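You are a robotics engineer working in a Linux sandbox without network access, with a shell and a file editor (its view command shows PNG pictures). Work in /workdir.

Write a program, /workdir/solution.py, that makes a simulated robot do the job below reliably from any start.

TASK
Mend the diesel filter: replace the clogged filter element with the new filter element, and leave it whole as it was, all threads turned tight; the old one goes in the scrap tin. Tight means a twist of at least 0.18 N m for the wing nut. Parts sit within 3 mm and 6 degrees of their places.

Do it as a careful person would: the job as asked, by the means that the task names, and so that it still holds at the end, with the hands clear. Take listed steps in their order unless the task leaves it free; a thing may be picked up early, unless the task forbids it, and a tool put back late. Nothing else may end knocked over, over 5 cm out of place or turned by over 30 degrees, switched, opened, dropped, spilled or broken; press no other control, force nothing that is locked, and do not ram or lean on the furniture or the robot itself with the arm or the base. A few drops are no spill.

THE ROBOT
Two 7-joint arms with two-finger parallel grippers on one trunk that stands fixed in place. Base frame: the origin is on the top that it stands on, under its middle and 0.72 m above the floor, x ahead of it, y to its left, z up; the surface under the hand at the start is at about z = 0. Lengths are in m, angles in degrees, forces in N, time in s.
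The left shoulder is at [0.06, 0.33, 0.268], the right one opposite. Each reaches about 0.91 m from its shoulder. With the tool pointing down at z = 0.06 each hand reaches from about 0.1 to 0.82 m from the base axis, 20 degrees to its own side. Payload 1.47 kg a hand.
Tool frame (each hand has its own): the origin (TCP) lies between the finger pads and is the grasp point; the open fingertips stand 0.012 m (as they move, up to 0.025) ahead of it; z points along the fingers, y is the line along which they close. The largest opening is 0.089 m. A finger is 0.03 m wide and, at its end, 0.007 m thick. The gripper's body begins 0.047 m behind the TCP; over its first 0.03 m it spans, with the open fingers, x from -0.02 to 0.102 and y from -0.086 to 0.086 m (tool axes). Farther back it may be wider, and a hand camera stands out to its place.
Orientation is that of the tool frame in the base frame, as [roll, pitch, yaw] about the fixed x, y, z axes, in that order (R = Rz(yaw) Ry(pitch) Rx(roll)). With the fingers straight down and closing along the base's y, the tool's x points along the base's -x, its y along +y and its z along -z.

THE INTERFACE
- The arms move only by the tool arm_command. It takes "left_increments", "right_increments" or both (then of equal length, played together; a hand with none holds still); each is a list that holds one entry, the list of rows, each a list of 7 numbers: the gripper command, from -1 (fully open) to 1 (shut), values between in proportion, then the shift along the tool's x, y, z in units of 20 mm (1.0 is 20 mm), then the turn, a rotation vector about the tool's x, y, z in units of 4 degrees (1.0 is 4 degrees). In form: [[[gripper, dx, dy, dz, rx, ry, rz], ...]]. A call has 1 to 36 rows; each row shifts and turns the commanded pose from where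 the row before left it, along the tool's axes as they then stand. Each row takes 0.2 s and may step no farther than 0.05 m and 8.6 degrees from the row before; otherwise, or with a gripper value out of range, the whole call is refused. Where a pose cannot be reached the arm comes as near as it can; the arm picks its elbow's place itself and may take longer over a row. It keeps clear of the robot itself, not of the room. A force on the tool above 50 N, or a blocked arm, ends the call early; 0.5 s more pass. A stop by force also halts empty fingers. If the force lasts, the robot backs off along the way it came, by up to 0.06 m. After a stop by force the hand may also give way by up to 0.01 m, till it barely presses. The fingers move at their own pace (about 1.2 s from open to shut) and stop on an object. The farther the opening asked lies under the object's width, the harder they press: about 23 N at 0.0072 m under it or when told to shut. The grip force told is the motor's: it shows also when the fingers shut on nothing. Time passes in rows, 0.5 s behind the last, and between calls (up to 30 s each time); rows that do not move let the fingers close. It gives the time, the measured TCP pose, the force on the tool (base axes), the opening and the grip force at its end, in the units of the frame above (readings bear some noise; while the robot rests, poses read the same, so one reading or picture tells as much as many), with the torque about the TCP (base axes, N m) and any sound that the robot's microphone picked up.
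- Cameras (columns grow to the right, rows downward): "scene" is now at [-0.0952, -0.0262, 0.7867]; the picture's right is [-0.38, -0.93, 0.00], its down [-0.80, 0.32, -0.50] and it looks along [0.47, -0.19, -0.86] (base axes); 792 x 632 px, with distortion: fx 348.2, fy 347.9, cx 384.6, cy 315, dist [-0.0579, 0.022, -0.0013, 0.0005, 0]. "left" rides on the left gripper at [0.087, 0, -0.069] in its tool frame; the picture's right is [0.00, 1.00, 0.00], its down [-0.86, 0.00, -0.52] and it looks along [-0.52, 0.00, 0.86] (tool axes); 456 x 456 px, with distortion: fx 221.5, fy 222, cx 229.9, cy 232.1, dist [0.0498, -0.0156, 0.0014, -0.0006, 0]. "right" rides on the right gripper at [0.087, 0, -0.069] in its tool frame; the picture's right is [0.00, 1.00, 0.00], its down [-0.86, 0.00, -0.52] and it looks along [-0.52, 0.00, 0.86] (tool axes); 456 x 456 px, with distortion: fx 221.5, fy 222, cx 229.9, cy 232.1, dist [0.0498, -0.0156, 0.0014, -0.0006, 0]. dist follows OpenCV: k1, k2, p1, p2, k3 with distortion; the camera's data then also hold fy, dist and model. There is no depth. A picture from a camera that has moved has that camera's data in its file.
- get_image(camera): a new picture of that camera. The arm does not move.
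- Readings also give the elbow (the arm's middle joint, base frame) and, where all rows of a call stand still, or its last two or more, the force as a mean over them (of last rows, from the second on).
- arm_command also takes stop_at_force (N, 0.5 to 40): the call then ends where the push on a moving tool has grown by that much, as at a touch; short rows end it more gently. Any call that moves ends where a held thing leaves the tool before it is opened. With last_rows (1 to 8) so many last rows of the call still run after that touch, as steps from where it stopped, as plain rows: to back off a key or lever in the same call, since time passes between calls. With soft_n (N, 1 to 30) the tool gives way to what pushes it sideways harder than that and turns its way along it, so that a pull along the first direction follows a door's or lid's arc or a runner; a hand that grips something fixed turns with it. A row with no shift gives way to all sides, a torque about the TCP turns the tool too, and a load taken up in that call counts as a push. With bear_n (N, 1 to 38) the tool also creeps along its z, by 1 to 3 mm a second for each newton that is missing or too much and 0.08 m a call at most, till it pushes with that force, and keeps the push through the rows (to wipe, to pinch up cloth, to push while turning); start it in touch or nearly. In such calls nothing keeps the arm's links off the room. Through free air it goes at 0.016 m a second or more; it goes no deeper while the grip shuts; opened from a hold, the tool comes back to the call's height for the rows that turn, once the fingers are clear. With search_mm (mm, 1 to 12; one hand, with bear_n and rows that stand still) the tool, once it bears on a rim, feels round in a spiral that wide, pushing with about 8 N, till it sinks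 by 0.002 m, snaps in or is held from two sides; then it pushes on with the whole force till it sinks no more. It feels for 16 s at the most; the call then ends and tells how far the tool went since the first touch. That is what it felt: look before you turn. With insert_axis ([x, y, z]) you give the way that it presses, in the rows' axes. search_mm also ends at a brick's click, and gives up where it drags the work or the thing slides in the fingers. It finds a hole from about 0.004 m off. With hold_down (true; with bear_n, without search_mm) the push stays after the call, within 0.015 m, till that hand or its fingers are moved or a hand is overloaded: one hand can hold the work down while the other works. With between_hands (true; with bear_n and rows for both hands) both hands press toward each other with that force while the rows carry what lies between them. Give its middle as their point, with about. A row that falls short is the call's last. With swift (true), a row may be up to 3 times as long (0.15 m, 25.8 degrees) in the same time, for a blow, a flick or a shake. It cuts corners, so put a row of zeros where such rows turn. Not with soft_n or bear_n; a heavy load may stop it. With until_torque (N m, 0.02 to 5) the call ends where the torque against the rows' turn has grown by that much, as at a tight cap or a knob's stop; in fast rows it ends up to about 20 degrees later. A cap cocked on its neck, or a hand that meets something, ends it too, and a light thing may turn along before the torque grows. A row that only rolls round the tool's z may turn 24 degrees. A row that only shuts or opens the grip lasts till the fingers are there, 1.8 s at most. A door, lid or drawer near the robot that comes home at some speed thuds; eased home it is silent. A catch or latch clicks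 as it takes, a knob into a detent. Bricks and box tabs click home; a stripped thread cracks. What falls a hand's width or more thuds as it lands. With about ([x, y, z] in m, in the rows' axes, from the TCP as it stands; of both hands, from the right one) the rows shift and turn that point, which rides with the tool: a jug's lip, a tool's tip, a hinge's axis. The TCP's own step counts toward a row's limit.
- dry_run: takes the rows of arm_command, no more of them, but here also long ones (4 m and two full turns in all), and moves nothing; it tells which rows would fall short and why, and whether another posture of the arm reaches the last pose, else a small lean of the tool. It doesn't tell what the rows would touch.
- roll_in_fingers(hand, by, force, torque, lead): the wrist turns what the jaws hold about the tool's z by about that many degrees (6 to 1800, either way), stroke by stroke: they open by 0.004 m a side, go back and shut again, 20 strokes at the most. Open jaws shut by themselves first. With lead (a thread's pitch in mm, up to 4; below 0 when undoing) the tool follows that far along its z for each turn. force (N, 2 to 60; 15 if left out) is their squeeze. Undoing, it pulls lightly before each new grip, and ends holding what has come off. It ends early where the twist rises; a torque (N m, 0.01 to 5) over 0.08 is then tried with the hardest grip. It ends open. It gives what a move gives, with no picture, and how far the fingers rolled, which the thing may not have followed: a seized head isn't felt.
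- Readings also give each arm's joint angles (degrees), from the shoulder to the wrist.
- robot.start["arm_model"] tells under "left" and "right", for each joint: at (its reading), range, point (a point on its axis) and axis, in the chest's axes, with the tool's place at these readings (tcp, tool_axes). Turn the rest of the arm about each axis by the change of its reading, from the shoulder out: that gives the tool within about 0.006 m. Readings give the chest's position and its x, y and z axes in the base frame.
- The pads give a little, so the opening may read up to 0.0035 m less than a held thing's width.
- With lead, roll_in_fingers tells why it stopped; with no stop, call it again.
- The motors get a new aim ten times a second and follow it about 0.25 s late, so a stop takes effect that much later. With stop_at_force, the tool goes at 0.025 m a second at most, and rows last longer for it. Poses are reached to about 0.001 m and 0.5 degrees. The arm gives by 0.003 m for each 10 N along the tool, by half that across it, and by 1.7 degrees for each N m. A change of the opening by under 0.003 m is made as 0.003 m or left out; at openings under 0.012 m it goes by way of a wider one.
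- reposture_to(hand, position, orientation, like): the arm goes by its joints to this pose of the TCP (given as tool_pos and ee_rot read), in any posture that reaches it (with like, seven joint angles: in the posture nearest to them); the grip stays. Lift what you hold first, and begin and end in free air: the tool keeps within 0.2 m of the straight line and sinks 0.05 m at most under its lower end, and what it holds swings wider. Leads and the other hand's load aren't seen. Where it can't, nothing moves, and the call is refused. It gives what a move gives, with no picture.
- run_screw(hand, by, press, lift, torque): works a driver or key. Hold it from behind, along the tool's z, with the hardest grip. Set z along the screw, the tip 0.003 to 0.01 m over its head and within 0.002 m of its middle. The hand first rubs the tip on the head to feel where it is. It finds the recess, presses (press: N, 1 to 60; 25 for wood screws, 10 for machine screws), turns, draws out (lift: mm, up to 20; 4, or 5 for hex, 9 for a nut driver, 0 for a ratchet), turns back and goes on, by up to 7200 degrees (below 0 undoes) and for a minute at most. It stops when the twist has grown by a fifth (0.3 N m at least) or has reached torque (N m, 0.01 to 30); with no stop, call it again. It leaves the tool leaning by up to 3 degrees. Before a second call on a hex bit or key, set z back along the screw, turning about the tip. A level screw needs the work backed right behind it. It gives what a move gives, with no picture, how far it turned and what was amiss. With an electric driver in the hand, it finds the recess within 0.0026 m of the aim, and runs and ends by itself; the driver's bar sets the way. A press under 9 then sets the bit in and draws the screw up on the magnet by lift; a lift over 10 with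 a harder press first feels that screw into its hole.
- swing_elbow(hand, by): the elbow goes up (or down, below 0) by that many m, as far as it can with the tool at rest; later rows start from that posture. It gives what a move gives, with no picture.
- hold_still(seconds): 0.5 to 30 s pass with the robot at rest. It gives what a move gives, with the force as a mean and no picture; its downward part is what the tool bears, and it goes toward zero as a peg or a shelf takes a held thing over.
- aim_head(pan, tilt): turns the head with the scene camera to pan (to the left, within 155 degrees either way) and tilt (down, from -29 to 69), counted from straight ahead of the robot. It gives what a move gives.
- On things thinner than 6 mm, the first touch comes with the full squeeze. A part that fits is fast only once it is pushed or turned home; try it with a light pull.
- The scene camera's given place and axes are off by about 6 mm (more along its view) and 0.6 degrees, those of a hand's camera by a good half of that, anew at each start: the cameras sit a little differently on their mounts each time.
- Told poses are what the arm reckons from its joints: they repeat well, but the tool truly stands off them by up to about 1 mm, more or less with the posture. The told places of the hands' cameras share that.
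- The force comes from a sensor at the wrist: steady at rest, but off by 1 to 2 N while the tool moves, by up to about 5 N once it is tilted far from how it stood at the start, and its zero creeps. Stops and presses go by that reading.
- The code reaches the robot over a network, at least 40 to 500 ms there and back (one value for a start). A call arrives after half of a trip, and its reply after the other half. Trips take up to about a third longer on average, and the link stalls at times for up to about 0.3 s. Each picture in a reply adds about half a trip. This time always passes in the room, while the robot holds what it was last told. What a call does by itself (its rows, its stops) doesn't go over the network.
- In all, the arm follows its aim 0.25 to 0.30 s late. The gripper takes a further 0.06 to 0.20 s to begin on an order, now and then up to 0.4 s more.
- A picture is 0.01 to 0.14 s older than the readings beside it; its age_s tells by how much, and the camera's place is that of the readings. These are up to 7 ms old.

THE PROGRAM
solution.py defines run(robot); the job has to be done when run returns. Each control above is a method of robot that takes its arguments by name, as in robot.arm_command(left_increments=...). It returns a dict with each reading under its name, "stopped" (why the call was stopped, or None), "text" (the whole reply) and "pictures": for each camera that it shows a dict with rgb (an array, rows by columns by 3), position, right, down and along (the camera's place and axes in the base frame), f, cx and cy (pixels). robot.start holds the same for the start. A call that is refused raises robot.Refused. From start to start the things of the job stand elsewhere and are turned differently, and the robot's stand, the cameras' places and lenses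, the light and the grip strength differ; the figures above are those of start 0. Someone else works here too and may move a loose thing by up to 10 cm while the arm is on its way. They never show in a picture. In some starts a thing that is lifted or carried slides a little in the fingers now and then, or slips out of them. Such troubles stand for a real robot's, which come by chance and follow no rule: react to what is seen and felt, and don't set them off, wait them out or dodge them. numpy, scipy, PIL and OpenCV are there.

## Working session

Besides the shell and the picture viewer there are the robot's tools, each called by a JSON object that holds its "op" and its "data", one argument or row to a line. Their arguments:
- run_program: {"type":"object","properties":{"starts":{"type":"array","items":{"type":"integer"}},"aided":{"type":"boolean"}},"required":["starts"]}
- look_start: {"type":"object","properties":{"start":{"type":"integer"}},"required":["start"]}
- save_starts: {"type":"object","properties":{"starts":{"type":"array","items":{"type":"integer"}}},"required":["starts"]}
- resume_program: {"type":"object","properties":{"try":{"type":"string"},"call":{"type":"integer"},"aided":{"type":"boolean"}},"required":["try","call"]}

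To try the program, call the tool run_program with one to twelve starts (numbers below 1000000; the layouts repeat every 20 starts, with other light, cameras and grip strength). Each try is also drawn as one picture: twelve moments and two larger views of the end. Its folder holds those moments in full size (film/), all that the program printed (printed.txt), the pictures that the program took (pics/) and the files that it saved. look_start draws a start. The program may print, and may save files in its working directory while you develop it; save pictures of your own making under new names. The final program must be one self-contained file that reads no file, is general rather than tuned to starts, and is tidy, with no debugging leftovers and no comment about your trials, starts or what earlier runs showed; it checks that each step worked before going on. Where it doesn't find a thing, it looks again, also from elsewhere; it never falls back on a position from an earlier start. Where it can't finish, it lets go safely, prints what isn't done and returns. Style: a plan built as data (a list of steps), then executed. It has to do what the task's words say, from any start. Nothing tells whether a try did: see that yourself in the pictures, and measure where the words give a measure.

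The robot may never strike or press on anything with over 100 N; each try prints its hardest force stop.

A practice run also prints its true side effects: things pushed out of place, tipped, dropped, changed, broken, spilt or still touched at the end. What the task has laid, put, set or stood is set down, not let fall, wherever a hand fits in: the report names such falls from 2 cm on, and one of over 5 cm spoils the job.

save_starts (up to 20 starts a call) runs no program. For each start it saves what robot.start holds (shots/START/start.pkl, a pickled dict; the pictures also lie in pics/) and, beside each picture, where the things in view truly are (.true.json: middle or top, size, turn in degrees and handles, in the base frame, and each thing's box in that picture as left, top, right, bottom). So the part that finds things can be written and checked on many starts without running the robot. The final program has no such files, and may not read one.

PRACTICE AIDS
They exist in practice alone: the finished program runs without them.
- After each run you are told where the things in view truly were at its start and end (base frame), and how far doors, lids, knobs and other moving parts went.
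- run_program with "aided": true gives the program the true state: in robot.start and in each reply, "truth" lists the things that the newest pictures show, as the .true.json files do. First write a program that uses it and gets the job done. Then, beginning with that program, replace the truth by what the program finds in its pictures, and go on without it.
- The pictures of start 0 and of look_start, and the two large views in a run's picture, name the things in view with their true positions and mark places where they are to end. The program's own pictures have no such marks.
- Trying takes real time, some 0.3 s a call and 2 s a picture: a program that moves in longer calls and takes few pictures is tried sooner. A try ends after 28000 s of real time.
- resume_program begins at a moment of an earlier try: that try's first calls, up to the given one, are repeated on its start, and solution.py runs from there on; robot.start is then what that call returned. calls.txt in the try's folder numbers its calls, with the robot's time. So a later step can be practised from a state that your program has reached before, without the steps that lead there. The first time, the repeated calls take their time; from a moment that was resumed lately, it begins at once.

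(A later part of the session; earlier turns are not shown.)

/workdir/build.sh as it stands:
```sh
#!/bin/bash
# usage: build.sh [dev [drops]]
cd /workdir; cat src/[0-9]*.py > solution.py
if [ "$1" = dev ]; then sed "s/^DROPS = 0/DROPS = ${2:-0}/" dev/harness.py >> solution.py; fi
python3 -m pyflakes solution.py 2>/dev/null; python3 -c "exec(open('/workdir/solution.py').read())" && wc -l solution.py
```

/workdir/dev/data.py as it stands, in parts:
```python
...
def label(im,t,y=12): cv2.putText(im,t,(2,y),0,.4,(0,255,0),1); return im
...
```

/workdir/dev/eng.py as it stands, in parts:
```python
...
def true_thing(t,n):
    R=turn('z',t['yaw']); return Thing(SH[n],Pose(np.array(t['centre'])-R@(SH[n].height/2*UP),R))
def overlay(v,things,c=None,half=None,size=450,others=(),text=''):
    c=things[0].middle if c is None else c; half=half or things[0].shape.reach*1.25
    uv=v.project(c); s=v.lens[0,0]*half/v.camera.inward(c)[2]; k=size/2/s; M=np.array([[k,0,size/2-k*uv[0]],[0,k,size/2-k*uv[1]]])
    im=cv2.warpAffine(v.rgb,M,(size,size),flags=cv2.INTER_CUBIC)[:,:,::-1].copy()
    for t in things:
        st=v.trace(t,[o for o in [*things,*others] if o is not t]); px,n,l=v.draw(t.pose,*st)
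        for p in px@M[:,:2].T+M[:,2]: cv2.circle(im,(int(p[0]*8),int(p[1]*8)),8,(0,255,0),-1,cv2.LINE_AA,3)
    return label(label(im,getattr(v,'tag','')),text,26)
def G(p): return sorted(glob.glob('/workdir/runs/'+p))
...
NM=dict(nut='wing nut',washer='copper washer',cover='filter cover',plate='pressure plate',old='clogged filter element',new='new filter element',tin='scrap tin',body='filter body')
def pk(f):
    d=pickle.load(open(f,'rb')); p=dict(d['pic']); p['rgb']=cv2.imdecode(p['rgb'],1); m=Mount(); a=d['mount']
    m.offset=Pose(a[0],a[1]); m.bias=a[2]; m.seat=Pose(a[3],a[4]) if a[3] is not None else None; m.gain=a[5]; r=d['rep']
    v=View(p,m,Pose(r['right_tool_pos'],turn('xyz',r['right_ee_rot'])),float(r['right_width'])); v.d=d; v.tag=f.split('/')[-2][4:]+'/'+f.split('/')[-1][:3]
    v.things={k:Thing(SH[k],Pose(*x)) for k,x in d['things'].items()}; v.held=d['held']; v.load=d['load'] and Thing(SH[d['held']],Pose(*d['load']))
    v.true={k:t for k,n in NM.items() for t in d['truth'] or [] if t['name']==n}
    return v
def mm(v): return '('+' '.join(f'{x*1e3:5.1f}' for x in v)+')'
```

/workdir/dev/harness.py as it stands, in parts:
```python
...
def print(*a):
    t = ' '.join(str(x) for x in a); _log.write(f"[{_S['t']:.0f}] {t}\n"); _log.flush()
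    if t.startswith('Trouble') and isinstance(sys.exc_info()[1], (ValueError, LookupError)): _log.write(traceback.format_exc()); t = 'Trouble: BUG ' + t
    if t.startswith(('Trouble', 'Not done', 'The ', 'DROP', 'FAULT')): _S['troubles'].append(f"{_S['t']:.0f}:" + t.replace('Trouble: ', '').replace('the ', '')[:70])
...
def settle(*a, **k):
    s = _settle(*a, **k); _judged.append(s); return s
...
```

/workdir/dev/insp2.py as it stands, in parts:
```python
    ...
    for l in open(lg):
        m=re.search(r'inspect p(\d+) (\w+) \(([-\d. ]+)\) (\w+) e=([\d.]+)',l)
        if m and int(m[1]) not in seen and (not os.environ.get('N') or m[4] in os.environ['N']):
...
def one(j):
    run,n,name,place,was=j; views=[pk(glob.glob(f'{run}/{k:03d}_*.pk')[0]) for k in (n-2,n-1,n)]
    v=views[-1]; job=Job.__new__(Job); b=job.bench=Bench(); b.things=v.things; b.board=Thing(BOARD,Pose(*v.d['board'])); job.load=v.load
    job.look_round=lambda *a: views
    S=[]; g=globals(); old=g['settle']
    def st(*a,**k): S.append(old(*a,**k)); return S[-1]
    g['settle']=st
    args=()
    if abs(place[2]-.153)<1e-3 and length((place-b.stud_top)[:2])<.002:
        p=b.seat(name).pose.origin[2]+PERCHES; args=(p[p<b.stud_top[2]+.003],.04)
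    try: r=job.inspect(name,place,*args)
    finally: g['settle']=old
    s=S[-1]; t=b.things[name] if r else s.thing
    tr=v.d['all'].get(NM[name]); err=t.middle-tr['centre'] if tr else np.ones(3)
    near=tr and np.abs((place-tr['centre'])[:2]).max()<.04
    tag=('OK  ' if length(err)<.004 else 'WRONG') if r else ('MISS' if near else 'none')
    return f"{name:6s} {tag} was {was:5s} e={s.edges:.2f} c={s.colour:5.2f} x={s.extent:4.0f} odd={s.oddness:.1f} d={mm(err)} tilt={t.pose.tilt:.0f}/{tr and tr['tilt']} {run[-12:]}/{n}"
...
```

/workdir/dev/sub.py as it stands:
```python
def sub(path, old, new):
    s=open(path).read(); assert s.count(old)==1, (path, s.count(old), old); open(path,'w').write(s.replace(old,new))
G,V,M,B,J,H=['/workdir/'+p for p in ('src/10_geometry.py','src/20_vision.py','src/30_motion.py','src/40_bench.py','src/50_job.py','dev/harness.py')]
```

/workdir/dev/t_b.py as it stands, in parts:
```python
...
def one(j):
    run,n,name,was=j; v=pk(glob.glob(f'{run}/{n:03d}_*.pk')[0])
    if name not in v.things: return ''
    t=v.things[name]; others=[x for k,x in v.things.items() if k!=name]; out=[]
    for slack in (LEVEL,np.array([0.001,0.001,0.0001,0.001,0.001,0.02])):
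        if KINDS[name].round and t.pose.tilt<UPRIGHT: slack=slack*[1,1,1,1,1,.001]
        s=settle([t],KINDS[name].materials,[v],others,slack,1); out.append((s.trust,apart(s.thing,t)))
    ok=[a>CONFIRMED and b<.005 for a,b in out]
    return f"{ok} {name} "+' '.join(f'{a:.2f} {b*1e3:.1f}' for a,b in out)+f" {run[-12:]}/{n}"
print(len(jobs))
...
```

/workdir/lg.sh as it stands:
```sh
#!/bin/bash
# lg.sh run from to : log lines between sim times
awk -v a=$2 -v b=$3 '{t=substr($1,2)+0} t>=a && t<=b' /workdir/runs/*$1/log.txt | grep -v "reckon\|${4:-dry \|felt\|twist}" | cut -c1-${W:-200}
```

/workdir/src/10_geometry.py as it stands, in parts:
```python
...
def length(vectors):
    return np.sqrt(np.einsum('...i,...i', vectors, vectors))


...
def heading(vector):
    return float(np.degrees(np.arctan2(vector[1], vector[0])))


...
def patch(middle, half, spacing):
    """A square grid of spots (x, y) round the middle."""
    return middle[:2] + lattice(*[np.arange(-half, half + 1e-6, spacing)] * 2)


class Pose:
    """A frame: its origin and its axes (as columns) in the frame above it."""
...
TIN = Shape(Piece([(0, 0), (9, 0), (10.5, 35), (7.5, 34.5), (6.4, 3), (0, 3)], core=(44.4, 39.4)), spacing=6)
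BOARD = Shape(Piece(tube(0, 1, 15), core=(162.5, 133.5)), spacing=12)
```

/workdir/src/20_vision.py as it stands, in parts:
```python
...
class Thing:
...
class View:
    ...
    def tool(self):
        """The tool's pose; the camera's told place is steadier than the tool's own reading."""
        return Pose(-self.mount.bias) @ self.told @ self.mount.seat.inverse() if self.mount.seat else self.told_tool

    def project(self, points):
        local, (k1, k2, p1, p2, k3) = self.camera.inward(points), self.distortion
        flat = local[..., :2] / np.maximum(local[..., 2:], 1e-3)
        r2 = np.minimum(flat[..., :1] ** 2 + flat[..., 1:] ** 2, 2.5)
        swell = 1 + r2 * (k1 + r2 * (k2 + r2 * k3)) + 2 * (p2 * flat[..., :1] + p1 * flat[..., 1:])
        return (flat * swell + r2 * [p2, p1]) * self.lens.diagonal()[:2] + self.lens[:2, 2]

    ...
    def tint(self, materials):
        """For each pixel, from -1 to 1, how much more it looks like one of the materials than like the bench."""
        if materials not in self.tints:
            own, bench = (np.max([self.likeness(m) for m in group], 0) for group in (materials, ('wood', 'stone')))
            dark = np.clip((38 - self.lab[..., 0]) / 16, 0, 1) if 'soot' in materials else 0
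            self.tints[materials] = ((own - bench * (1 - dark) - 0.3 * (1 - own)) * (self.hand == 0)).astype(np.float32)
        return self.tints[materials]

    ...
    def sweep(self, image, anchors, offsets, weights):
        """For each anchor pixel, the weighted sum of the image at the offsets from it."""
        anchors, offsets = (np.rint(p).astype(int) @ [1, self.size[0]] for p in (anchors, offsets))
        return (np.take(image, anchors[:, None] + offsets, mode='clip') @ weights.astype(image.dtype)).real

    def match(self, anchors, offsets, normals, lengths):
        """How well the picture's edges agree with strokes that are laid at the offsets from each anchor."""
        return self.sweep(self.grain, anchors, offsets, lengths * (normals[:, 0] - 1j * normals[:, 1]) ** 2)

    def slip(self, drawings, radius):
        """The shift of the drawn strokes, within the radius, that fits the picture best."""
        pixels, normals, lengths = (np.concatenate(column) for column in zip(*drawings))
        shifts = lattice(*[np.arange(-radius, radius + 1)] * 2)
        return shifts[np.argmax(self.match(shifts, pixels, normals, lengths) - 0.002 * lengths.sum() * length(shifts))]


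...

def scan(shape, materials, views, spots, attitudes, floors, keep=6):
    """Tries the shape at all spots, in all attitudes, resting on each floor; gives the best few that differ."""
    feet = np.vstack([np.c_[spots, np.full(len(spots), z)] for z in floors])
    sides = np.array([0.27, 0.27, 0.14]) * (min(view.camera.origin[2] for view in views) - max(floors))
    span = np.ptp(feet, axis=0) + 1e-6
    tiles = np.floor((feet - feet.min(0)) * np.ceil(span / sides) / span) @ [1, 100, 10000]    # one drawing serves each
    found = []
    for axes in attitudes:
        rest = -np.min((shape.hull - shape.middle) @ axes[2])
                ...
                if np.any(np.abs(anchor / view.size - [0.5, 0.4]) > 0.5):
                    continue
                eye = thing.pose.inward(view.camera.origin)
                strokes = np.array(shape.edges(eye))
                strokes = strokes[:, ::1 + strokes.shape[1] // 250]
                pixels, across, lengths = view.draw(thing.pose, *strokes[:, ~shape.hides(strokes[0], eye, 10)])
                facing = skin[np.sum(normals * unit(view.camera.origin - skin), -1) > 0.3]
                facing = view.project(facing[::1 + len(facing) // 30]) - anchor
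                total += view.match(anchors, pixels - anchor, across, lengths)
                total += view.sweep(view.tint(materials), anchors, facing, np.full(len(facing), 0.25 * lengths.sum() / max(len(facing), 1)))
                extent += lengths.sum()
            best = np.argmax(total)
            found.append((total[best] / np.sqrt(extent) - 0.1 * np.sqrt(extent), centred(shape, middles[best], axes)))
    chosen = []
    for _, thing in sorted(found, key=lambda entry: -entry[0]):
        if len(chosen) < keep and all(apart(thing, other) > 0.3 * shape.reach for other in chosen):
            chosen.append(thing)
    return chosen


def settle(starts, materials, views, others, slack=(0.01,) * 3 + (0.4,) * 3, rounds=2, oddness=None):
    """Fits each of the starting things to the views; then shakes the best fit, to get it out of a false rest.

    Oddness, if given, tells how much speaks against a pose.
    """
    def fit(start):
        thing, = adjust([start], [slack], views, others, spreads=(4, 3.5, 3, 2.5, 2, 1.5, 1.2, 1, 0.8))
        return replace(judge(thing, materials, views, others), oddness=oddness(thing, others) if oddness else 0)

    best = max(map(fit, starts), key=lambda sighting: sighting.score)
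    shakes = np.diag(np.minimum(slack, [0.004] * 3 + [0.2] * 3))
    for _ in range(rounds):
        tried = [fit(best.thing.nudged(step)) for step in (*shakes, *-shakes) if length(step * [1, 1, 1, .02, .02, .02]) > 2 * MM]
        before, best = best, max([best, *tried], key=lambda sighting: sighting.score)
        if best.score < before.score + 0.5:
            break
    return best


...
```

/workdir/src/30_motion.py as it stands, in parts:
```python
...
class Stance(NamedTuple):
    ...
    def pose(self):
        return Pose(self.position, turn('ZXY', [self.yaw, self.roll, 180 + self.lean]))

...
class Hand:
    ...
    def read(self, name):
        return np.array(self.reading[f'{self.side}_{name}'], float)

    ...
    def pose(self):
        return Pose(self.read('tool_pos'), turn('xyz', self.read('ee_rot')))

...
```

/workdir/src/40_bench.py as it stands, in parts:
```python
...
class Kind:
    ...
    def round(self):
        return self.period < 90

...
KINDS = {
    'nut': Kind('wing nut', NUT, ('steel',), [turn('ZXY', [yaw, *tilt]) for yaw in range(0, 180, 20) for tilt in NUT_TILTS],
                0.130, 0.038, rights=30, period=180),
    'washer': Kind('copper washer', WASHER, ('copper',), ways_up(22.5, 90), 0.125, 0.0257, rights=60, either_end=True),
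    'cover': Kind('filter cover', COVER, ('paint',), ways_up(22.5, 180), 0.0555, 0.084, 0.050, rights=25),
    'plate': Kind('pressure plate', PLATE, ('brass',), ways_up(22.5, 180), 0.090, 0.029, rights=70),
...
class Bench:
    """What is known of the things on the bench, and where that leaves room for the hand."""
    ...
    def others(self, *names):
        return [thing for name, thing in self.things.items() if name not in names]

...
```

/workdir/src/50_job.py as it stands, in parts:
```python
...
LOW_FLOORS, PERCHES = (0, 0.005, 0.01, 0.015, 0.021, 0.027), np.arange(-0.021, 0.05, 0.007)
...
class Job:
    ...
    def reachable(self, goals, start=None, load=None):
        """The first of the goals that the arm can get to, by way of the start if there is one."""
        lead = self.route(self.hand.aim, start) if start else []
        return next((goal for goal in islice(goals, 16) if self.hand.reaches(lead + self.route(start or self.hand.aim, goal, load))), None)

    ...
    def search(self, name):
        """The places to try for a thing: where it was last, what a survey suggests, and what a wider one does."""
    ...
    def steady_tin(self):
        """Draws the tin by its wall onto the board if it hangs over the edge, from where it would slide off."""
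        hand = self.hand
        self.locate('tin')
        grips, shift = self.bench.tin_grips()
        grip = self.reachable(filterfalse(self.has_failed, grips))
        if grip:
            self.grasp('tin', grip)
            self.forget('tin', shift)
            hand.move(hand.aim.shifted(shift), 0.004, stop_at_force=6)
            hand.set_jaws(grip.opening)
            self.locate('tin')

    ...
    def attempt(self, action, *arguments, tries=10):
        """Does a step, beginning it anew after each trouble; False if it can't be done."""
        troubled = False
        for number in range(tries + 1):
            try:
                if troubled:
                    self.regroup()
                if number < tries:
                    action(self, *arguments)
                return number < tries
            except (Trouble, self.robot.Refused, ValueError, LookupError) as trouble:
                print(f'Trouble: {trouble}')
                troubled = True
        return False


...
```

```bash
cd /workdir && cat > dev/t_v.py <<'E'
exec(open('/workdir/dev/eng.py').read())
run=sys.argv[1]; name=sys.argv[2]; ims=[]
for n in sys.argv[3:]:
    v=pk(G(f'{run}/{int(n):03d}_*.pk')[0]); im=v.rgb[:,:,::-1].copy(); t=v.d['all'].get(NM[name])
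    if t: cv2.circle(im,tuple(np.rint(v.project(np.array(t['centre']))).astype(int).tolist()),22,(0,255,0),1)
    ims.append(label(im,v.tag+' '+mm(v.tool.origin)+' y%.0f'%heading(-v.tool.axes[:,0])))
while len(ims)%3: ims.append(ims[0]*0)
cv2.imwrite('/tmp/v.png',np.vstack([np.hstack(ims[i:i+3]) for i in range(0,len(ims),3)]))
E
python3 dev/t_v.py 029_start188 nut 18 19 20 28 29 30; grep "^\[2[789]\|^\[30" runs/029_start188/log.txt | cut -c1-150 | grep -v reckon | head -20
```

```text
[270]   inspect p27 False (348.8 91.6 153.0) nut e=0.24 c=-0.30 x=1001 at (325.0 96.2 140.8) tilt 82 | true d=(-97.0 -8.8 113.8) tilt 0
[304]   inspect p30 False (418.0 108.0 18.6) nut e=0.21 c=0.15 x=616 at (390.6 140.6 39.7) tilt 69 | true d=(-31.4 35.6 12.7) tilt 0
[304]   dry right hand would fall short: row 12, 13 (row 12: the arm would meet the robot's body; short by 0.088 m and 0.0 degrees; no clear posture r
[304]   dry right hand would fall short: row 11, 12 (row 11: the arm would meet the robot's body; short by 0.049 m and 0.0 degrees; no clear posture r
[304]   dry right hand would fall short: row 7, 8, 9, 10, 11 (row 7: the arm would meet the robot's body; short by 0.036 m and 0.0 degrees; no clear p
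[304]   dry right hand would fall short: row 7, 8, 9, 10 (row 7: the arm would meet the robot's body; short by 0.112 m and 0.0 degrees; another postur
[304]   dry right hand would fall short: row 7, 8, 9, 10, 11 (row 7: the arm would meet the robot's body; short by 0.044 m and 0.0 degrees; another po
[304]   dry right hand would fall short: row 7, 8, 9, 10 (row 7: the arm would meet the robot's body; short by 0.061 m and 0.0 degrees; another postur
[304]   dry right hand would fall short: row 10, 11 (row 10: the arm would meet the robot's body; short by 0.052 m and 0.0 degrees; another posture of
```

View /tmp/v.png

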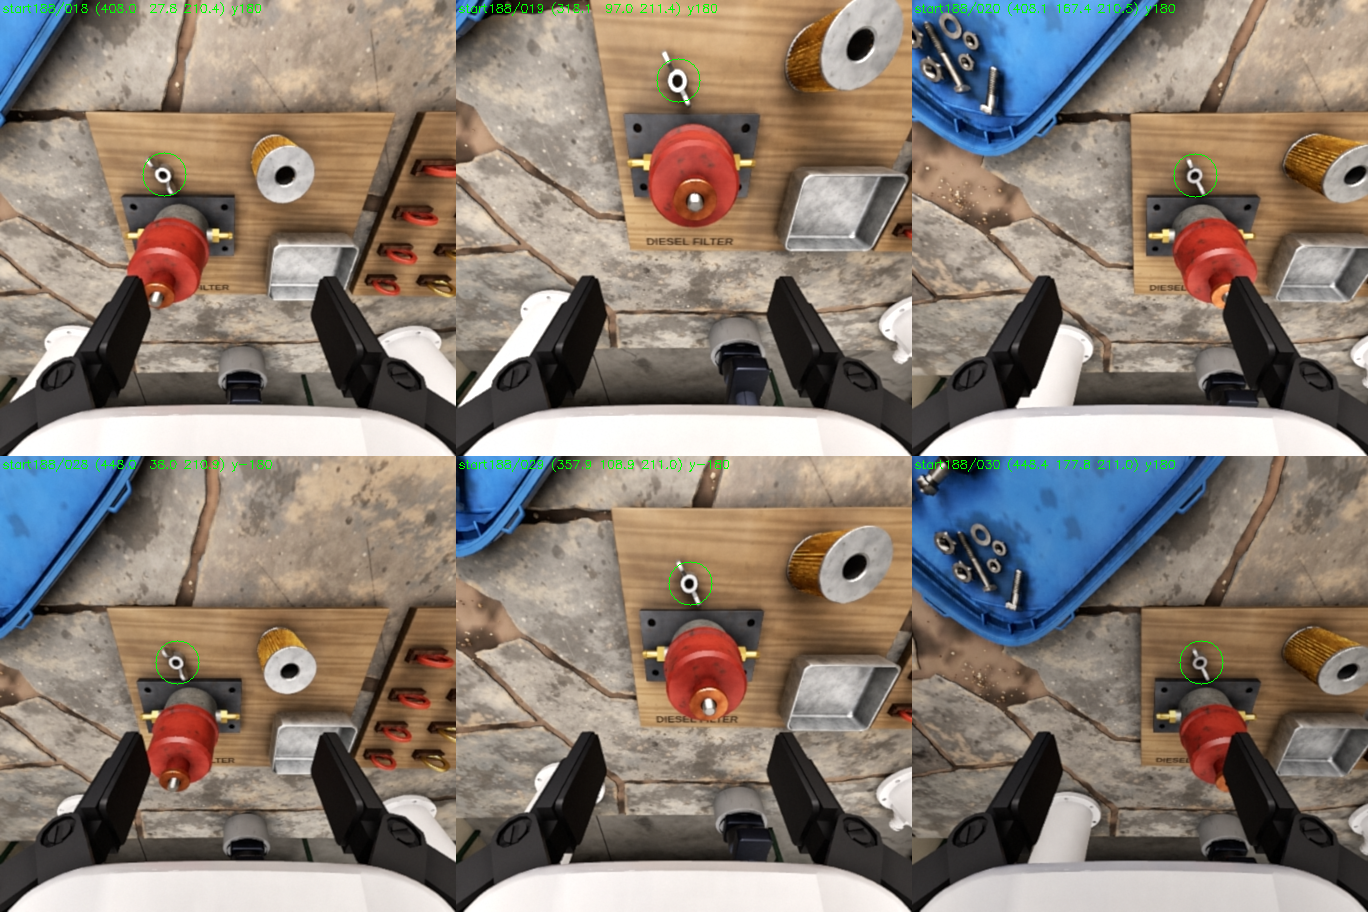

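```bash
cd /workdir && cat > dev/t_s.py <<'E'
exec(open('/workdir/dev/eng.py').read())
run,name,n=sys.argv[1],sys.argv[2],int(sys.argv[3]); place=np.array(sys.argv[4:7],float)/1e3
views=[pk(G(f'{run}/{k:03d}_*.pk')[0]) for k in (n-2,n-1,n)]; v=views[-1]; b=Bench(); b.things=v.things; b.board=Thing(BOARD,Pose(*v.d['board']))
kind=KINDS[name]; others=b.others(name); tr=v.d['all'][NM[name]]; print(tr)
st=scan(kind.shape,kind.materials,views,patch(place,.03,.0025),kind.attitudes,LOW_FLOORS,12)
for t in st:
    s=settle([t],kind.materials,views,others,rounds=0,oddness=b.oddness); print(mm(t.middle),round(t.pose.tilt),round(heading(t.pose.axes[:,0])),'->',mm(s.thing.middle),round(s.thing.pose.tilt),'e %.2f c %.2f x %.0f score %.1f'%(s.edges,s.colour,s.extent,s.score))
t=true_thing(tr,name); s=settle([t],kind.materials,views,others,rounds=0,oddness=b.oddness); print('true',mm(s.thing.middle),round(s.thing.pose.tilt),'e %.2f c %.2f x %.0f score %.1f'%(s.edges,s.colour,s.extent,s.score))
cv2.imwrite('/tmp/v.png',np.hstack([overlay(w,[t],size=300) for w in views]))
E
python3 dev/t_s.py 029_start188 nut 30 418 108 18.6
```

```text
{'name': 'wing nut', 'centre': [0.422, 0.105, 0.027], 'size': [0.049, 0.021, 0.024], 'yaw': 30.0, 'tilt': 0, 'foot_top_z': [0.015, 0.039]}
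(388.0 138.0  34.5) 55 80 -> (389.0 140.1  33.4) 55 e 0.21 c 0.21 x 582 score -12.9
(388.0 130.5  30.4) 30 80 -> (388.0 133.5  22.9) 40 e 0.31 c 0.20 x 294 score -7.6
(388.0 130.5  30.3) 28 140 -> (390.3 130.6  31.9) 34 e 0.14 c 0.12 x 622 score -15.6
(388.0 125.5  36.3) 28 120 -> (390.8 121.7  36.3) 34 e 0.17 c 0.19 x 672 score -15.1
(390.5 133.0  46.5) 55 100 -> (391.3 132.7  43.2) 55 e 0.18 c 0.26 x 666 score -1.4
(393.0 118.0  28.6) 120 120 -> (389.3 116.2  24.5) 106 e 0.26 c 0.02 x 442 score -11.3
(388.0 128.0  36.4) 30 100 -> (389.1 126.4  40.0) 37 e 0.16 c 0.28 x 706 score -1.7
(390.5 138.0  40.5) 55 120 -> (391.1 140.3  40.0) 68 e 0.21 c 0.13 x 615 score -1.5
(420.5 108.0  26.7) 0 20 -> (421.4 106.2  26.8) 2 e 0.65 c -0.56 x 760 score 5.8
(420.5 108.0  26.8) 0 40 -> (421.4 106.2  26.8) 1 e 0.65 c -0.56 x 759 score 5.8
(388.0 133.0  29.9) 60 100 -> (386.3 135.6  30.3) 72 e 0.18 c 0.29 x 655 score -14.1
(388.0 120.5  30.3) 28 160 -> (386.1 118.5  28.7) 25 e 0.19 c 0.11 x 504 score -13.1
true (421.4 106.2  26.8) 1 e 0.65 c -0.56 x 758 score 5.8
```

```bash
cd /workdir && cat > dev/t_rank.py <<'E'
exec(open('/workdir/dev/eng.py').read())
import re,inspect as I
from multiprocessing import Pool
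src=open('/workdir/src/20_vision.py').read(); a=src.index('def scan('); src=src[a:src.index('def settle(')]
SC={}
for w in ('0.25','0.1','0.0'):
    g=dict(globals()); exec(src.replace('0.25 * lengths.sum()',w+' * lengths.sum()'),g); SC[w]=g['scan']
jobs=[]
for lg in G('02[0-9]*/log.txt')+G('01[5-9]*/log.txt'):
    seen=set(); cnt={}
    for l in open(lg):
        m=re.search(r'inspect p(\d+) (\w+) \(([-\d. ]+)\) (\w+) e=([\d.]+)',l)
        if m and int(m[1]) not in seen and m[4] in sys.argv[1:]:
            seen.add(int(m[1])); jobs.append((lg[:-8],int(m[1]),m[4],np.array(m[3].split(),float)/1e3))
def one(j):
    run,n,name,place=j
    try: views=[pk(glob.glob(f'{run}/{k:03d}_*.pk')[0]) for k in (n-2,n-1,n)]
    except Exception: return
    v=views[-1]; tr=v.d['all'].get(NM[name]); kind=KINDS[name]
    if not tr or np.abs((place-tr['centre'])[:2]).max()>.032 or tr['centre'][2]>.07: return
    out=[]
    for w,f in SC.items():
        st=f(kind.shape,kind.materials,views,patch(place,.03,.0025),kind.attitudes,LOW_FLOORS,20)
        dt=lambda t:min(abs(t.pose.tilt-tr['tilt']),abs(180-t.pose.tilt-tr['tilt']) if kind.either_end else 999)
        out.append(next((i for i,t in enumerate(st) if length(t.middle-tr['centre'])<.008 and dt(t)<35),99))
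    return name,out,tr['tilt'],f'{run[-12:]}/{n}'
print(len(jobs))
with Pool(2) as p: R=[r for r in p.map(one,jobs,1) if r]
print(len(R))
for r in R:
    if max(r[1])>1: print(r)
E
time python3 dev/t_rank.py nut washer plate
```

```text
266
111
('plate', [0, 0, 2], 0, '023_start161/93')
('plate', [0, 1, 2], 0, '028_start194/79')
('nut', [8, 0, 0], 0, '029_start188/30')
('plate', [2, 1, 1], 0, '016_start139/71')
real	5m19.374s
user	10m21.568s
sys	0m3.453s
```

```bash
cd /workdir && python3 - <<'E'
exec(open('/workdir/dev/sub.py').read())
sub(V,'''                total += view.match(anchors, pixels - anchor, across, lengths)
                total += view.sweep(view.tint(materials), anchors, facing, np.full(len(facing), 0.25 * lengths.sum() / max(len(facing), 1)))
''','''                weights = np.full(len(facing), 0.25 * lengths.sum() / max(len(facing), 1))
                total += view.match(anchors, pixels - anchor, across, lengths)
                total += view.sweep(view.tint(materials), anchors, facing, weights)
''')
E
cat > dev/t_tin.py <<'E'
exec(open('/workdir/dev/eng.py').read())
import re
from multiprocessing import Pool
src=open('/workdir/src/20_vision.py').read(); a=src.index('def scan('); src=src[a:src.index('def settle(')]
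SC={}
for w in ('0.25','0.12'):
    g=dict(globals()); exec(src.replace('0.25 * lengths.sum()',w+' * lengths.sum()'),g); SC[w]=g['scan']
def one(run):
    try:
        views=[pk(glob.glob(f'{run}/{k:03d}_*.pk')[0]) for k in (1,2,3,4)]; v=pk(glob.glob(f'{run}/011_*.pk')[0])
    except Exception: return
    for w in views: w.mount=v.mount
    tr=v.d['all'].get(NM['tin']); board=Thing(BOARD,Pose(*v.d['board'])); out=[]
    if not tr: return
    for w,f in SC.items():
        st=f(TIN,('steel',),views,patch(board.middle,.22,.005),KINDS['tin'].attitudes,(0,.008,.015),3)
        out.append(next((i for i,t in enumerate(st) if length((t.middle-tr['centre'])[:2])<.02),99))
    return out,run[-12:]
with Pool(2) as p: R=[r for r in p.map(one,G('02[2-9]_*'),1) if r]
print(len(R),[r for r in R if max(r[0])>0])
E
time python3 dev/t_tin.py; W=170 ./lg.sh 029_start195 124 190
```

```text
38 []
[124]   inspect p20 False (196.2 -53.9 28.4) tin e=0.32 c=0.12 x=3048 at (154.2 -93.9 35.0) tilt 4 | true d=(8.2 0.1 6.0) tilt 11
[144]   places tin ['(145.0 -94.0)', '(135.0 -99.0)', '(140.0 -99.0)'] [0.146, -0.094, 0.029]
[162]   inspect p27 True (145.0 -94.0 32.5) tin e=0.70 c=0.31 x=3155 at (146.2 -93.8 29.2) tilt 11 | true d=(0.2 0.2 0.2) tilt 11
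[162] STEP take_stock call 109 cpu 48
[162] STEP clear_new call 109 cpu 48
[162] STEP clear_nut call 110 cpu 48
[162]  grasp nut (299.7 91.0 183.0) y-90 l0 w20
[176]   sighted p28 True body e=0.69 c=-0.10 x=643 at (299.1 91.3 84.0) tilt 0 | true d=(-0.9 0.3 0.0) tilt 0
[176]   sighted p28 True nut e=0.68 c=0.08 x=435 at (299.3 90.9 156.8) tilt 0 | true d=(-0.7 -0.1 -0.2) tilt 0
[182]   grasped nut (299.1 91.3 183.0) y-90 l0 w0 w 0.0039
[187]   thread True (299.1 91.3 183.4) tare 0.0 pulls [0.0, 0.1, -5.6, -0.2]
real	2m9.284s
user	3m57.146s
sys	0m1.220s
```

```bash
cd /workdir && cat > /tmp/p4.py <<'E'
exec(open('/workdir/dev/sub.py').read())
sub(V,"0.25 * lengths.sum() / max","0.12 * lengths.sum() / max")
sub(V,"floors, keep=6)","floors, keep=8)")
sub(J,'''        grip = self.reachable(filterfalse(self.has_failed, grips))
        if grip:
''','''        grip = self.reachable(sorted(grips, key=self.has_failed))
        if grip and len(self.failures) < 3:
''')
sub(J,'''        troubled = False
        for number''','''        troubled, self.failures = False, []
        for number''')
E
python3 /tmp/p4.py && ./build.sh dev 1
```

```text
1919 solution.py
```

{"op": "run_program", "data": {
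  "starts": [188,200,203,206,217],
  "aided": true
}}

```text
start 188: the program ran to its end; ended at 786 s after 472 calls; force stops 0; side effects: df clogged was dropped, not set down; picture: runs/030_start188/film.png
truly, at the start (base frame, m): new filter element middle [0.439, -0.023, 0.05], turned 93.0 degrees; filter cover middle [0.35, 0.091, 0.106], turned -90.0 degrees; copper washer middle [0.35, 0.091, 0.143], turned -90.0 degrees; wing nut middle [0.35, 0.091, 0.157], turned -90.0 degrees; scrap tin middle [0.29, -0.084, 0.033], turned -90.0 degrees; filter body middle [0.35, 0.091, 0.084], turned -90.0 degrees; rubber seal middle [0.371, -0.209, 0.033], turned -90.0 degrees; rubber seal middle [0.429, -0.209, 0.033], turned -90.0 degrees; rubber seal middle [0.313, -0.209, 0.033], turned -90.0 degrees; filter board middle [0.35, 0.016, 0.008], turned -90.0 degrees; rubber seal middle [0.255, -0.209, 0.033], turned -90.0 degrees; thick short bolt middle [0.502, 0.319, 0.011], turned 67.0 degrees; dust ring middle [0.371, -0.289, 0.033], turned -90.0 degrees; dust ring middle [0.429, -0.289, 0.033], turned -90.0 degrees; dust ring middle [0.313, -0.289, 0.033], turned -90.0 degrees; small nut middle [0.526, 0.337, 0.007], turned -30.0 degrees
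truly, at the end (base frame, m): new filter element middle [0.351, 0.091, 0.07], turned 63.0 degrees; filter cover middle [0.35, 0.092, 0.106], turned -90.0 degrees; copper washer middle [0.349, 0.091, 0.142], turned -90.0 degrees; wing nut middle [0.35, 0.091, 0.157], turned -104.0 degrees; clogged filter element middle [0.29, -0.083, 0.054], turned -96.0 degrees; scrap tin middle [0.29, -0.084, 0.033], turned -90.0 degrees; filter body middle [0.35, 0.091, 0.084], turned -90.0 degrees; filter board middle [0.35, 0.016, 0.008], turned -90.0 degrees; rubber seal middle [0.371, -0.209, 0.033], turned -90.0 degrees; rubber seal middle [0.313, -0.209, 0.033], turned -90.0 degrees; rubber seal middle [0.429, -0.209, 0.033], turned -90.0 degrees; rubber seal middle [0.255, -0.209, 0.033], turned -90.0 degrees; dust ring middle [0.371, -0.289, 0.033], turned -90.0 degrees; dust ring middle [0.313, -0.289, 0.033], turned -90.0 degrees; dust ring middle [0.429, -0.289, 0.033], turned -90.0 degrees
truly, parts that move: ball stud turns from 0 (shut) to 22 (open) degrees: -0 at the start, -0 to -0 on the way, -0 at the end
341:DROP old 6 8 | 348:clogged filter element has slipped out of hand | 758:The wing nut is turned tight with 0.27 N m. | 786:The filter is mended. t=786

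start 200: the program ran to its end; ended at 806 s after 467 calls; force stops 0; side effects: none; picture: runs/030_start200/film.png
truly, at the start (base frame, m): new filter element middle [0.406, -0.204, 0.05], turned 57.0 degrees; filter cover middle [0.3, -0.009, 0.106], turned -90.0 degrees; copper washer middle [0.3, -0.009, 0.143], turned -90.0 degrees; wing nut middle [0.3, -0.009, 0.157], turned -90.0 degrees; scrap tin middle [0.24, -0.184, 0.033], turned -90.0 degrees; filter body middle [0.3, -0.009, 0.084], turned -90.0 degrees; thick short bolt middle [0.452, 0.219, 0.011], turned 67.0 degrees; small nut middle [0.476, 0.237, 0.007], turned -30.0 degrees; small nut middle [0.492, 0.226, 0.007], turned -50.0 degrees; thin short bolt middle [0.478, 0.255, 0.009], turned 105.0 degrees; rubber seal middle [0.321, -0.309, 0.033], turned -90.0 degrees; rubber seal middle [0.379, -0.309, 0.033], turned -90.0 degrees; big nut middle [0.469, 0.271, 0.009], turned -70.0 degrees; flat washer middle [0.503, 0.243, 0.005], turned -90.0 degrees; rubber seal middle [0.263, -0.309, 0.033], turned -90.0 degrees; big nut middle [0.495, 0.277, 0.009], turned -90.0 degrees
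truly, at the end (base frame, m): new filter element middle [0.3, -0.011, 0.07], turned 87.0 degrees; filter cover middle [0.3, -0.01, 0.106], turned -61.0 degrees; copper washer middle [0.299, -0.01, 0.142], turned -91.0 degrees; wing nut middle [0.3, -0.01, 0.157], turned -104.0 degrees; clogged filter element middle [0.24, -0.184, 0.054], turned -90.0 degrees; scrap tin middle [0.24, -0.184, 0.033], turned -90.0 degrees; filter body middle [0.3, -0.01, 0.084], turned -90.0 degrees; filter board middle [0.3, -0.084, 0.008], turned -90.0 degrees; rubber seal middle [0.321, -0.309, 0.033], turned -90.0 degrees; rubber seal middle [0.263, -0.309, 0.033], turned -90.0 degrees; rubber seal middle [0.379, -0.309, 0.033], turned -90.0 degrees; rubber seal middle [0.205, -0.309, 0.033], turned -90.0 degrees; wash basin middle [0.551, 0.7, 0.169], turned -90.0 degrees; dust ring middle [0.321, -0.389, 0.033], turned -90.0 degrees; emery paper middle [0.489, 0.728, 0.114], its own corners [[0.482, 0.699, 0.104], [0.519, 0.732, 0.104], [0.494, 0.758, 0.104], [0.456, 0.725, 0.11]], 85% lying open; dust ring middle [0.263, -0.389, 0.033], turned -90.0 degrees
truly, parts that move: ball stud turns from 0 (shut) to 22 (open) degrees: -0 at the start, -0 to -0 on the way, -0 at the end
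260:DROP cover 0 6 | 265:filter cover has slipped out of hand | 442:part has slipped out of hand | 779:The wing nut is turned tight with 0.25 N m. | 806:The filter is mended. t=806

start 203: the program ran to its end; ended at 1069 s after 563 calls; force stops 0; side effects: none; picture: runs/030_start203/film.png
truly, at the start (base frame, m): new filter element middle [0.564, -0.033, 0.026], turned -104.0 degrees; filter cover middle [0.35, 0.141, 0.106], turned -90.0 degrees; copper washer middle [0.35, 0.141, 0.143], turned -90.0 degrees; wing nut middle [0.35, 0.141, 0.157], turned -90.0 degrees; scrap tin middle [0.251, -0.037, 0.033], turned 30.0 degrees; filter body middle [0.35, 0.141, 0.084], turned -90.0 degrees; thick short bolt middle [0.502, 0.369, 0.011], turned 67.0 degrees; small nut middle [0.526, 0.387, 0.007], turned -30.0 degrees; thin short bolt middle [0.528, 0.405, 0.009], turned 105.0 degrees; rubber seal middle [0.313, -0.159, 0.033], turned -90.0 degrees; small nut middle [0.542, 0.376, 0.007], turned -50.0 degrees; rubber seal middle [0.371, -0.159, 0.033], turned -90.0 degrees; filter board middle [0.35, 0.066, 0.008], turned -90.0 degrees; big nut middle [0.519, 0.421, 0.009], turned -70.0 degrees; rubber seal middle [0.255, -0.159, 0.033], turned -90.0 degrees; flat washer middle [0.553, 0.393, 0.005], turned -90.0 degrees
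truly, at the end (base frame, m): new filter element middle [0.35, 0.142, 0.07], turned -45.0 degrees; filter cover middle [0.35, 0.142, 0.106], turned -90.0 degrees; copper washer middle [0.35, 0.142, 0.142], turned -88.0 degrees; wing nut middle [0.35, 0.142, 0.157], turned -104.0 degrees; clogged filter element middle [0.252, -0.036, 0.054], turned -105.0 degrees; scrap tin middle [0.251, -0.036, 0.033], turned 30.0 degrees; filter body middle [0.35, 0.142, 0.084], turned -90.0 degrees; filter board middle [0.35, 0.067, 0.008], turned -90.0 degrees; rubber seal middle [0.371, -0.159, 0.033], turned -90.0 degrees; rubber seal middle [0.313, -0.159, 0.033], turned -90.0 degrees; rubber seal middle [0.429, -0.159, 0.033], turned -90.0 degrees; rubber seal middle [0.255, -0.159, 0.033], turned -90.0 degrees; dust ring middle [0.371, -0.239, 0.033], turned -90.0 degrees; dust ring middle [0.313, -0.239, 0.033], turned -90.0 degrees; dust ring middle [0.429, -0.239, 0.033], turned -90.0 degrees
truly, parts that move: ball stud turns from 0 (shut) to 22 (open) degrees: -0 at the start, -0 to -0 on the way, -0 at the end
125:DROP new 11 12 | 133:new filter element has slipped out of hand | 297:wing nut has slipped out of hand | 544:part has slipped out of hand | 835:part has slipped out of hand | 1039:The wing nut is turned tight with 0.32 N m. | 1068:The filter is mended. t=1068

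start 206: the program ran to its end; ended at 1095 s after 548 calls; force stops 0; side effects: none; picture: runs/030_start206/film.png
truly, at the start (base frame, m): new filter element middle [0.561, -0.078, 0.025], turned -84.0 degrees; filter cover middle [0.35, 0.091, 0.106], turned -90.0 degrees; copper washer middle [0.35, 0.091, 0.143], turned -90.0 degrees; wing nut middle [0.35, 0.091, 0.157], turned -90.0 degrees; scrap tin middle [0.266, -0.086, 0.033], turned 28.0 degrees; filter body middle [0.35, 0.091, 0.084], turned -90.0 degrees; thick short bolt middle [0.502, 0.319, 0.011], turned 67.0 degrees; small nut middle [0.526, 0.337, 0.007], turned -30.0 degrees; thin short bolt middle [0.528, 0.355, 0.009], turned 105.0 degrees; small nut middle [0.542, 0.326, 0.007], turned -50.0 degrees; big nut middle [0.519, 0.371, 0.009], turned -70.0 degrees; rubber seal middle [0.371, -0.209, 0.033], turned -90.0 degrees; rubber seal middle [0.429, -0.209, 0.033], turned -90.0 degrees; flat washer middle [0.553, 0.343, 0.005], turned -90.0 degrees; rubber seal middle [0.313, -0.209, 0.033], turned -90.0 degrees; big nut middle [0.545, 0.377, 0.009], turned -90.0 degrees
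truly, at the end (base frame, m): new filter element middle [0.35, 0.091, 0.07], turned -80.0 degrees; filter cover middle [0.351, 0.091, 0.106], turned -95.0 degrees; copper washer middle [0.35, 0.091, 0.142], turned 85.0 degrees; wing nut middle [0.35, 0.091, 0.157], turned -114.0 degrees; clogged filter element middle [0.267, -0.085, 0.054], turned -107.0 degrees; scrap tin middle [0.266, -0.086, 0.033], turned 28.0 degrees; filter body middle [0.35, 0.091, 0.084], turned -95.0 degrees; filter board middle [0.35, 0.016, 0.008], turned -90.0 degrees; rubber seal middle [0.371, -0.209, 0.033], turned -90.0 degrees; rubber seal middle [0.313, -0.209, 0.033], turned -90.0 degrees; rubber seal middle [0.429, -0.209, 0.033], turned -90.0 degrees; rubber seal middle [0.255, -0.209, 0.033], turned -90.0 degrees; dust ring middle [0.371, -0.289, 0.033], turned -90.0 degrees; dust ring middle [0.313, -0.289, 0.033], turned -90.0 degrees; dust ring middle [0.429, -0.289, 0.033], turned -90.0 degrees; dust ring middle [0.255, -0.289, 0.033], turned -90.0 degrees
truly, parts that move: ball stud turns from 0 (shut) to 22 (open) degrees: -0 at the start, -0 to -0 on the way, -0 at the end
342:DROP washer 5 29 | 349:copper washer has slipped out of hand | 449:jaws did not close on copper washer | 501:jaws did not close on copper washer | 1062:The wing nut is turned tight with 0.24 N m. | 1095:The filter is mended. t=1095

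start 217: the program ran to its end; ended at 929 s after 546 calls; force stops 0; side effects: none; picture: runs/030_start217/film.png
truly, at the start (base frame, m): new filter element middle [0.544, -0.063, 0.025], turned 86.0 degrees; filter cover middle [0.35, 0.141, 0.106], turned -90.0 degrees; copper washer middle [0.35, 0.141, 0.143], turned -90.0 degrees; wing nut middle [0.35, 0.141, 0.157], turned -90.0 degrees; scrap tin middle [0.29, -0.034, 0.033], turned -90.0 degrees; rubber seal middle [0.429, -0.159, 0.033], turned -90.0 degrees; rubber seal middle [0.371, -0.159, 0.033], turned -90.0 degrees; filter body middle [0.35, 0.141, 0.084], turned -90.0 degrees; dust ring middle [0.429, -0.239, 0.033], turned -90.0 degrees; rubber seal middle [0.313, -0.159, 0.033], turned -90.0 degrees; dust ring middle [0.371, -0.239, 0.033], turned -90.0 degrees; dust ring middle [0.313, -0.239, 0.033], turned -90.0 degrees; rubber seal middle [0.255, -0.159, 0.033], turned -90.0 degrees; filter board middle [0.35, 0.066, 0.008], turned -90.0 degrees; dust ring middle [0.255, -0.239, 0.033], turned -90.0 degrees; pebble middle [0.654, -0.166, 0.004], turned -71.0 degrees
truly, at the end (base frame, m): new filter element middle [0.35, 0.141, 0.07], turned 58.0 degrees; filter cover middle [0.351, 0.14, 0.106], turned -85.0 degrees; copper washer middle [0.35, 0.141, 0.142], turned -90.0 degrees; wing nut middle [0.35, 0.141, 0.157], turned -106.0 degrees; clogged filter element middle [0.288, -0.034, 0.054], turned -90.0 degrees; scrap tin middle [0.29, -0.034, 0.033], turned -90.0 degrees; filter body middle [0.35, 0.141, 0.084], turned -90.0 degrees; filter board middle [0.35, 0.066, 0.008], turned -90.0 degrees; rubber seal middle [0.371, -0.159, 0.033], turned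 -90.0 degrees; rubber seal middle [0.313, -0.159, 0.033], turned -90.0 degrees; rubber seal middle [0.429, -0.159, 0.033], turned -90.0 degrees; rubber seal middle [0.255, -0.159, 0.033], turned -90.0 degrees; dust ring middle [0.371, -0.239, 0.033], turned -90.0 degrees; dust ring middle [0.313, -0.239, 0.033], turned -90.0 degrees; dust ring middle [0.429, -0.239, 0.033], turned -90.0 degrees; dust ring middle [0.255, -0.239, 0.033], turned -90.0 degrees
truly, parts that move: ball stud turns from 0 (shut) to 22 (open) degrees: -0 at the start, -0 to -0 on the way, -0 at the end
300:DROP cover 2 7 | 305:filter cover has slipped out of hand | 405:part has slipped out of hand | 902:The wing nut is turned tight with 0.29 N m. | 929:The filter is mended. t=929
```

```bash
cd /workdir && W=170 ./lg.sh 030_start188 340 440; echo; grep "twist" runs/030_start206/log.txt | tail -13 | cut -c1-150; echo; for d in runs/030_* runs/029_start{181,194,195} runs/028_*; do echo -n "${d: -12} "; grep "twist" $d/log.txt | awk '{ if ($0 ~ /False/) {s=""; f=1}; if (f) { n=split($0,a,"] "); split(a[n],b," "); s=s" "$3":"b[1] } } END {print s}'; done
```

```text
[341] DROP old 6 8
[344]   #197 heard: thud [0.2895, -0.0836, 0.2435] [0.1, 0.1, -0.3] w 0.0819
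[348] Trouble: the clogged filter element has slipped out of the hand
[358]   REPOSTURE [-37.9 -25.7  71.2 101.2  24.   88.  -59.7] (349.1 16.5 350.0) y-90 l0 w89
[361]    ->  [ 4.820e+01 -5.200e+00  1.800e+00  1.026e+02  1.000e-01  8.250e+01
[361]   regrouped; truth {'old': ([0.297, -0.06, 0.054], 0)}
[372]   inspect p31 False (290.0 -83.4 32.6) tin e=0.22 c=-0.25 x=2990 at (299.0 -90.0 32.7) tilt 2 | true d=(9.0 -6.0 -0.3) tilt 0
[397]   places tin ['(289.1 -83.5)', '(284.1 -93.5)', '(349.1 76.5)'] [0.29, -0.084, 0.033]
[411]   REPOSTURE [-31.1 -31.   55.5 110.3  25.2  88.6  64.7] (359.8 -55.2 350.0) y-225 l0 w89
[413]    ->  [ 40.5 -13.8   1.6 111.4   0.6  82.4  87. ]
[415]   inspect p38 False (289.1 -83.5 32.5) tin e=0.31 c=-0.09 x=2929 at (290.7 -84.8 31.7) tilt 4 | true d=(0.7 -0.8 -1.3) tilt 0
[435]   inspect p41 True (284.1 -93.5 17.5) tin e=0.60 c=-0.10 x=2949 at (289.6 -83.2 32.6) tilt 1 | true d=(-0.4 0.8 -0.4) tilt 0

[1015]     twist -180 True (-0.3 -0.1 -0.2) [0.1 0.2 0.3] [-0.7 -0.3  0.6] -0.01 body [0.35, 0.091, 0.084]
[1024]     twist -180 True (0.0 0.0 0.2) [-0.2  0.2  0.2] [-0.8 -0.4  0.5] -0.02 body [0.35, 0.091, 0.084]
[1032]     twist -180 False (0.0 0.0 0.0) [-0. -0. -0.] [-0.2 -0.5  0.4] -0.07 body [0.35, 0.091, 0.084]
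[1033]     twist -92 True (-0.1 0.0 -0.1) [-0.2   0.01  0.1 ] [-0.6 -1.3  0.5] 0.1 body [0.35, 0.091, 0.084]
[1035]     twist -95 True (-0.1 0.0 -0.1) [-0.2   0.02  0.1 ] [-0.9 -0.9  0.2] 0.13 body [0.35, 0.091, 0.084]
[1038]     twist -97 True (-0.1 0.1 -0.1) [-0.2   0.02  0.3 ] [-1.  -0.8  0.6] 0.16 body [0.35, 0.091, 0.084]
[1040]     twist -100 True (-0.1 0.1 -0.1) [-0.2   0.03  0.5 ] [-0.8 -0.6  0.9] 0.22 body [0.35, 0.091, 0.084]
[1043]     twist -102 True (-0.1 0.0 -0.1) [-0.2   0.04  0.5 ] [-1.3 -1.2  1. ] 0.28 body [0.35, 0.091, 0.084]
[1045]     twist -105 True (-0.1 0.1 -0.1) [-0.19  0.05  0.6 ] [-0.7 -1.4  0.8] 0.34 body [0.35, 0.091, 0.084]
[1048]     twist -107 True (-0.1 0.1 -0.1) [-0.19  0.06  0.7 ] [-0.2  0.4  0.5] 0.37 body [0.35, 0.091, 0.084]
[1050]     twist -110 True (-0.4 0.2 -0.1) [-0.28  0.1   0.6 ] [-2.1 -2.   1.6] 0.33 body [0.35, 0.091, 0.084]
[1053]     twist -112 True (-0.2 -0.2 -0.1) [-0.19  0.07  0.6 ] [0.5 0.6 0.6] 0.33 body [0.35, 0.091, 0.084]
[1055]     twist -115 True (-0.1 0.1 -0.3) [-0.18  0.08  0.6 ] [-1.2 -1.   0.9] 0.35 body [0.35, 0.091, 0.084]

030_start188  -180:-0.1 -93:0.15 -95:0.15 -98:0.21 -100:0.24 -103:0.3 -105:0.37
030_start200  -180:-0.08 -93:0.12 -95:0.15 -98:0.2 -100:0.25 -103:0.27 -105:0.34
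030_start203  -180:-0.03 -95:0.21 -97:0.24 -100:0.28 -102:0.34 -105:0.43
030_start206  -180:-0.07 -92:0.1 -95:0.13 -97:0.16 -100:0.22 -102:0.28 -105:0.34 -107:0.37 -110:0.33 -112:0.33 -115:0.35
030_start217  -180:-0.09 -92:0.14 -94:0.12 -97:0.15 -100:0.2 -102:0.25 -104:0.33 -107:0.4
029_start181  -180:-0.13 -95:0.16 -97:0.17 -100:0.24 -102:0.28 -105:0.34 -107:0.42
029_start194  -180:-0.14 -96:0.16 -99:0.18 -101:0.23 -104:0.31 -106:0.41
029_start195  -180:-0.09 -93:0.13 -96:0.2 -98:0.19 -100:0.26 -103:0.31 -106:0.39
028_start180  -180:-0.05 -93:0.15 -95:0.22 -98:0.22 -100:0.3 -103:0.36 -105:0.38
028_start181 
028_start183  -180:-0.1 -95:0.16 -98:0.18 -100:0.24 -103:0.35 -105:0.36 -108:0.43 -110:0.5 -113:0.4
028_start184  -180:-0.08 -93:0.17 -96:0.17 -98:0.23 -100:0.28 -103:0.31 -106:0.34
028_start185  -180:-0.09 -90:0.11 -93:0.12 -95:0.16 -98:0.19 -100:0.24 -103:0.3 -105:0.35
028_start186  -180:-0.11 -94:0.14 -97:0.15 -99:0.21 -102:0.25 -104:0.28 -107:0.29 -109:0.39 -112:0.44
028_start188  -180:-0.11 -95:0.13 -97:0.17 -100:0.22 -102:0.27 -105:0.33
028_start194 
028_start195  -180:-0.11 -95:0.14 -97:0.18 -100:0.22 -102:0.29 -105:0.32 -107:0.43
028_start196  -180:-0.06 -94:0.19 -97:0.19 -99:0.23 -102:0.28 -104:0.4
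028_start197  -180:-0.1 -97:0.2 -100:0.23 -102:0.29 -105:0.35 -107:0.39
028_start199  -180:-0.11 -98:0.21 -100:0.24 -103:0.31
```

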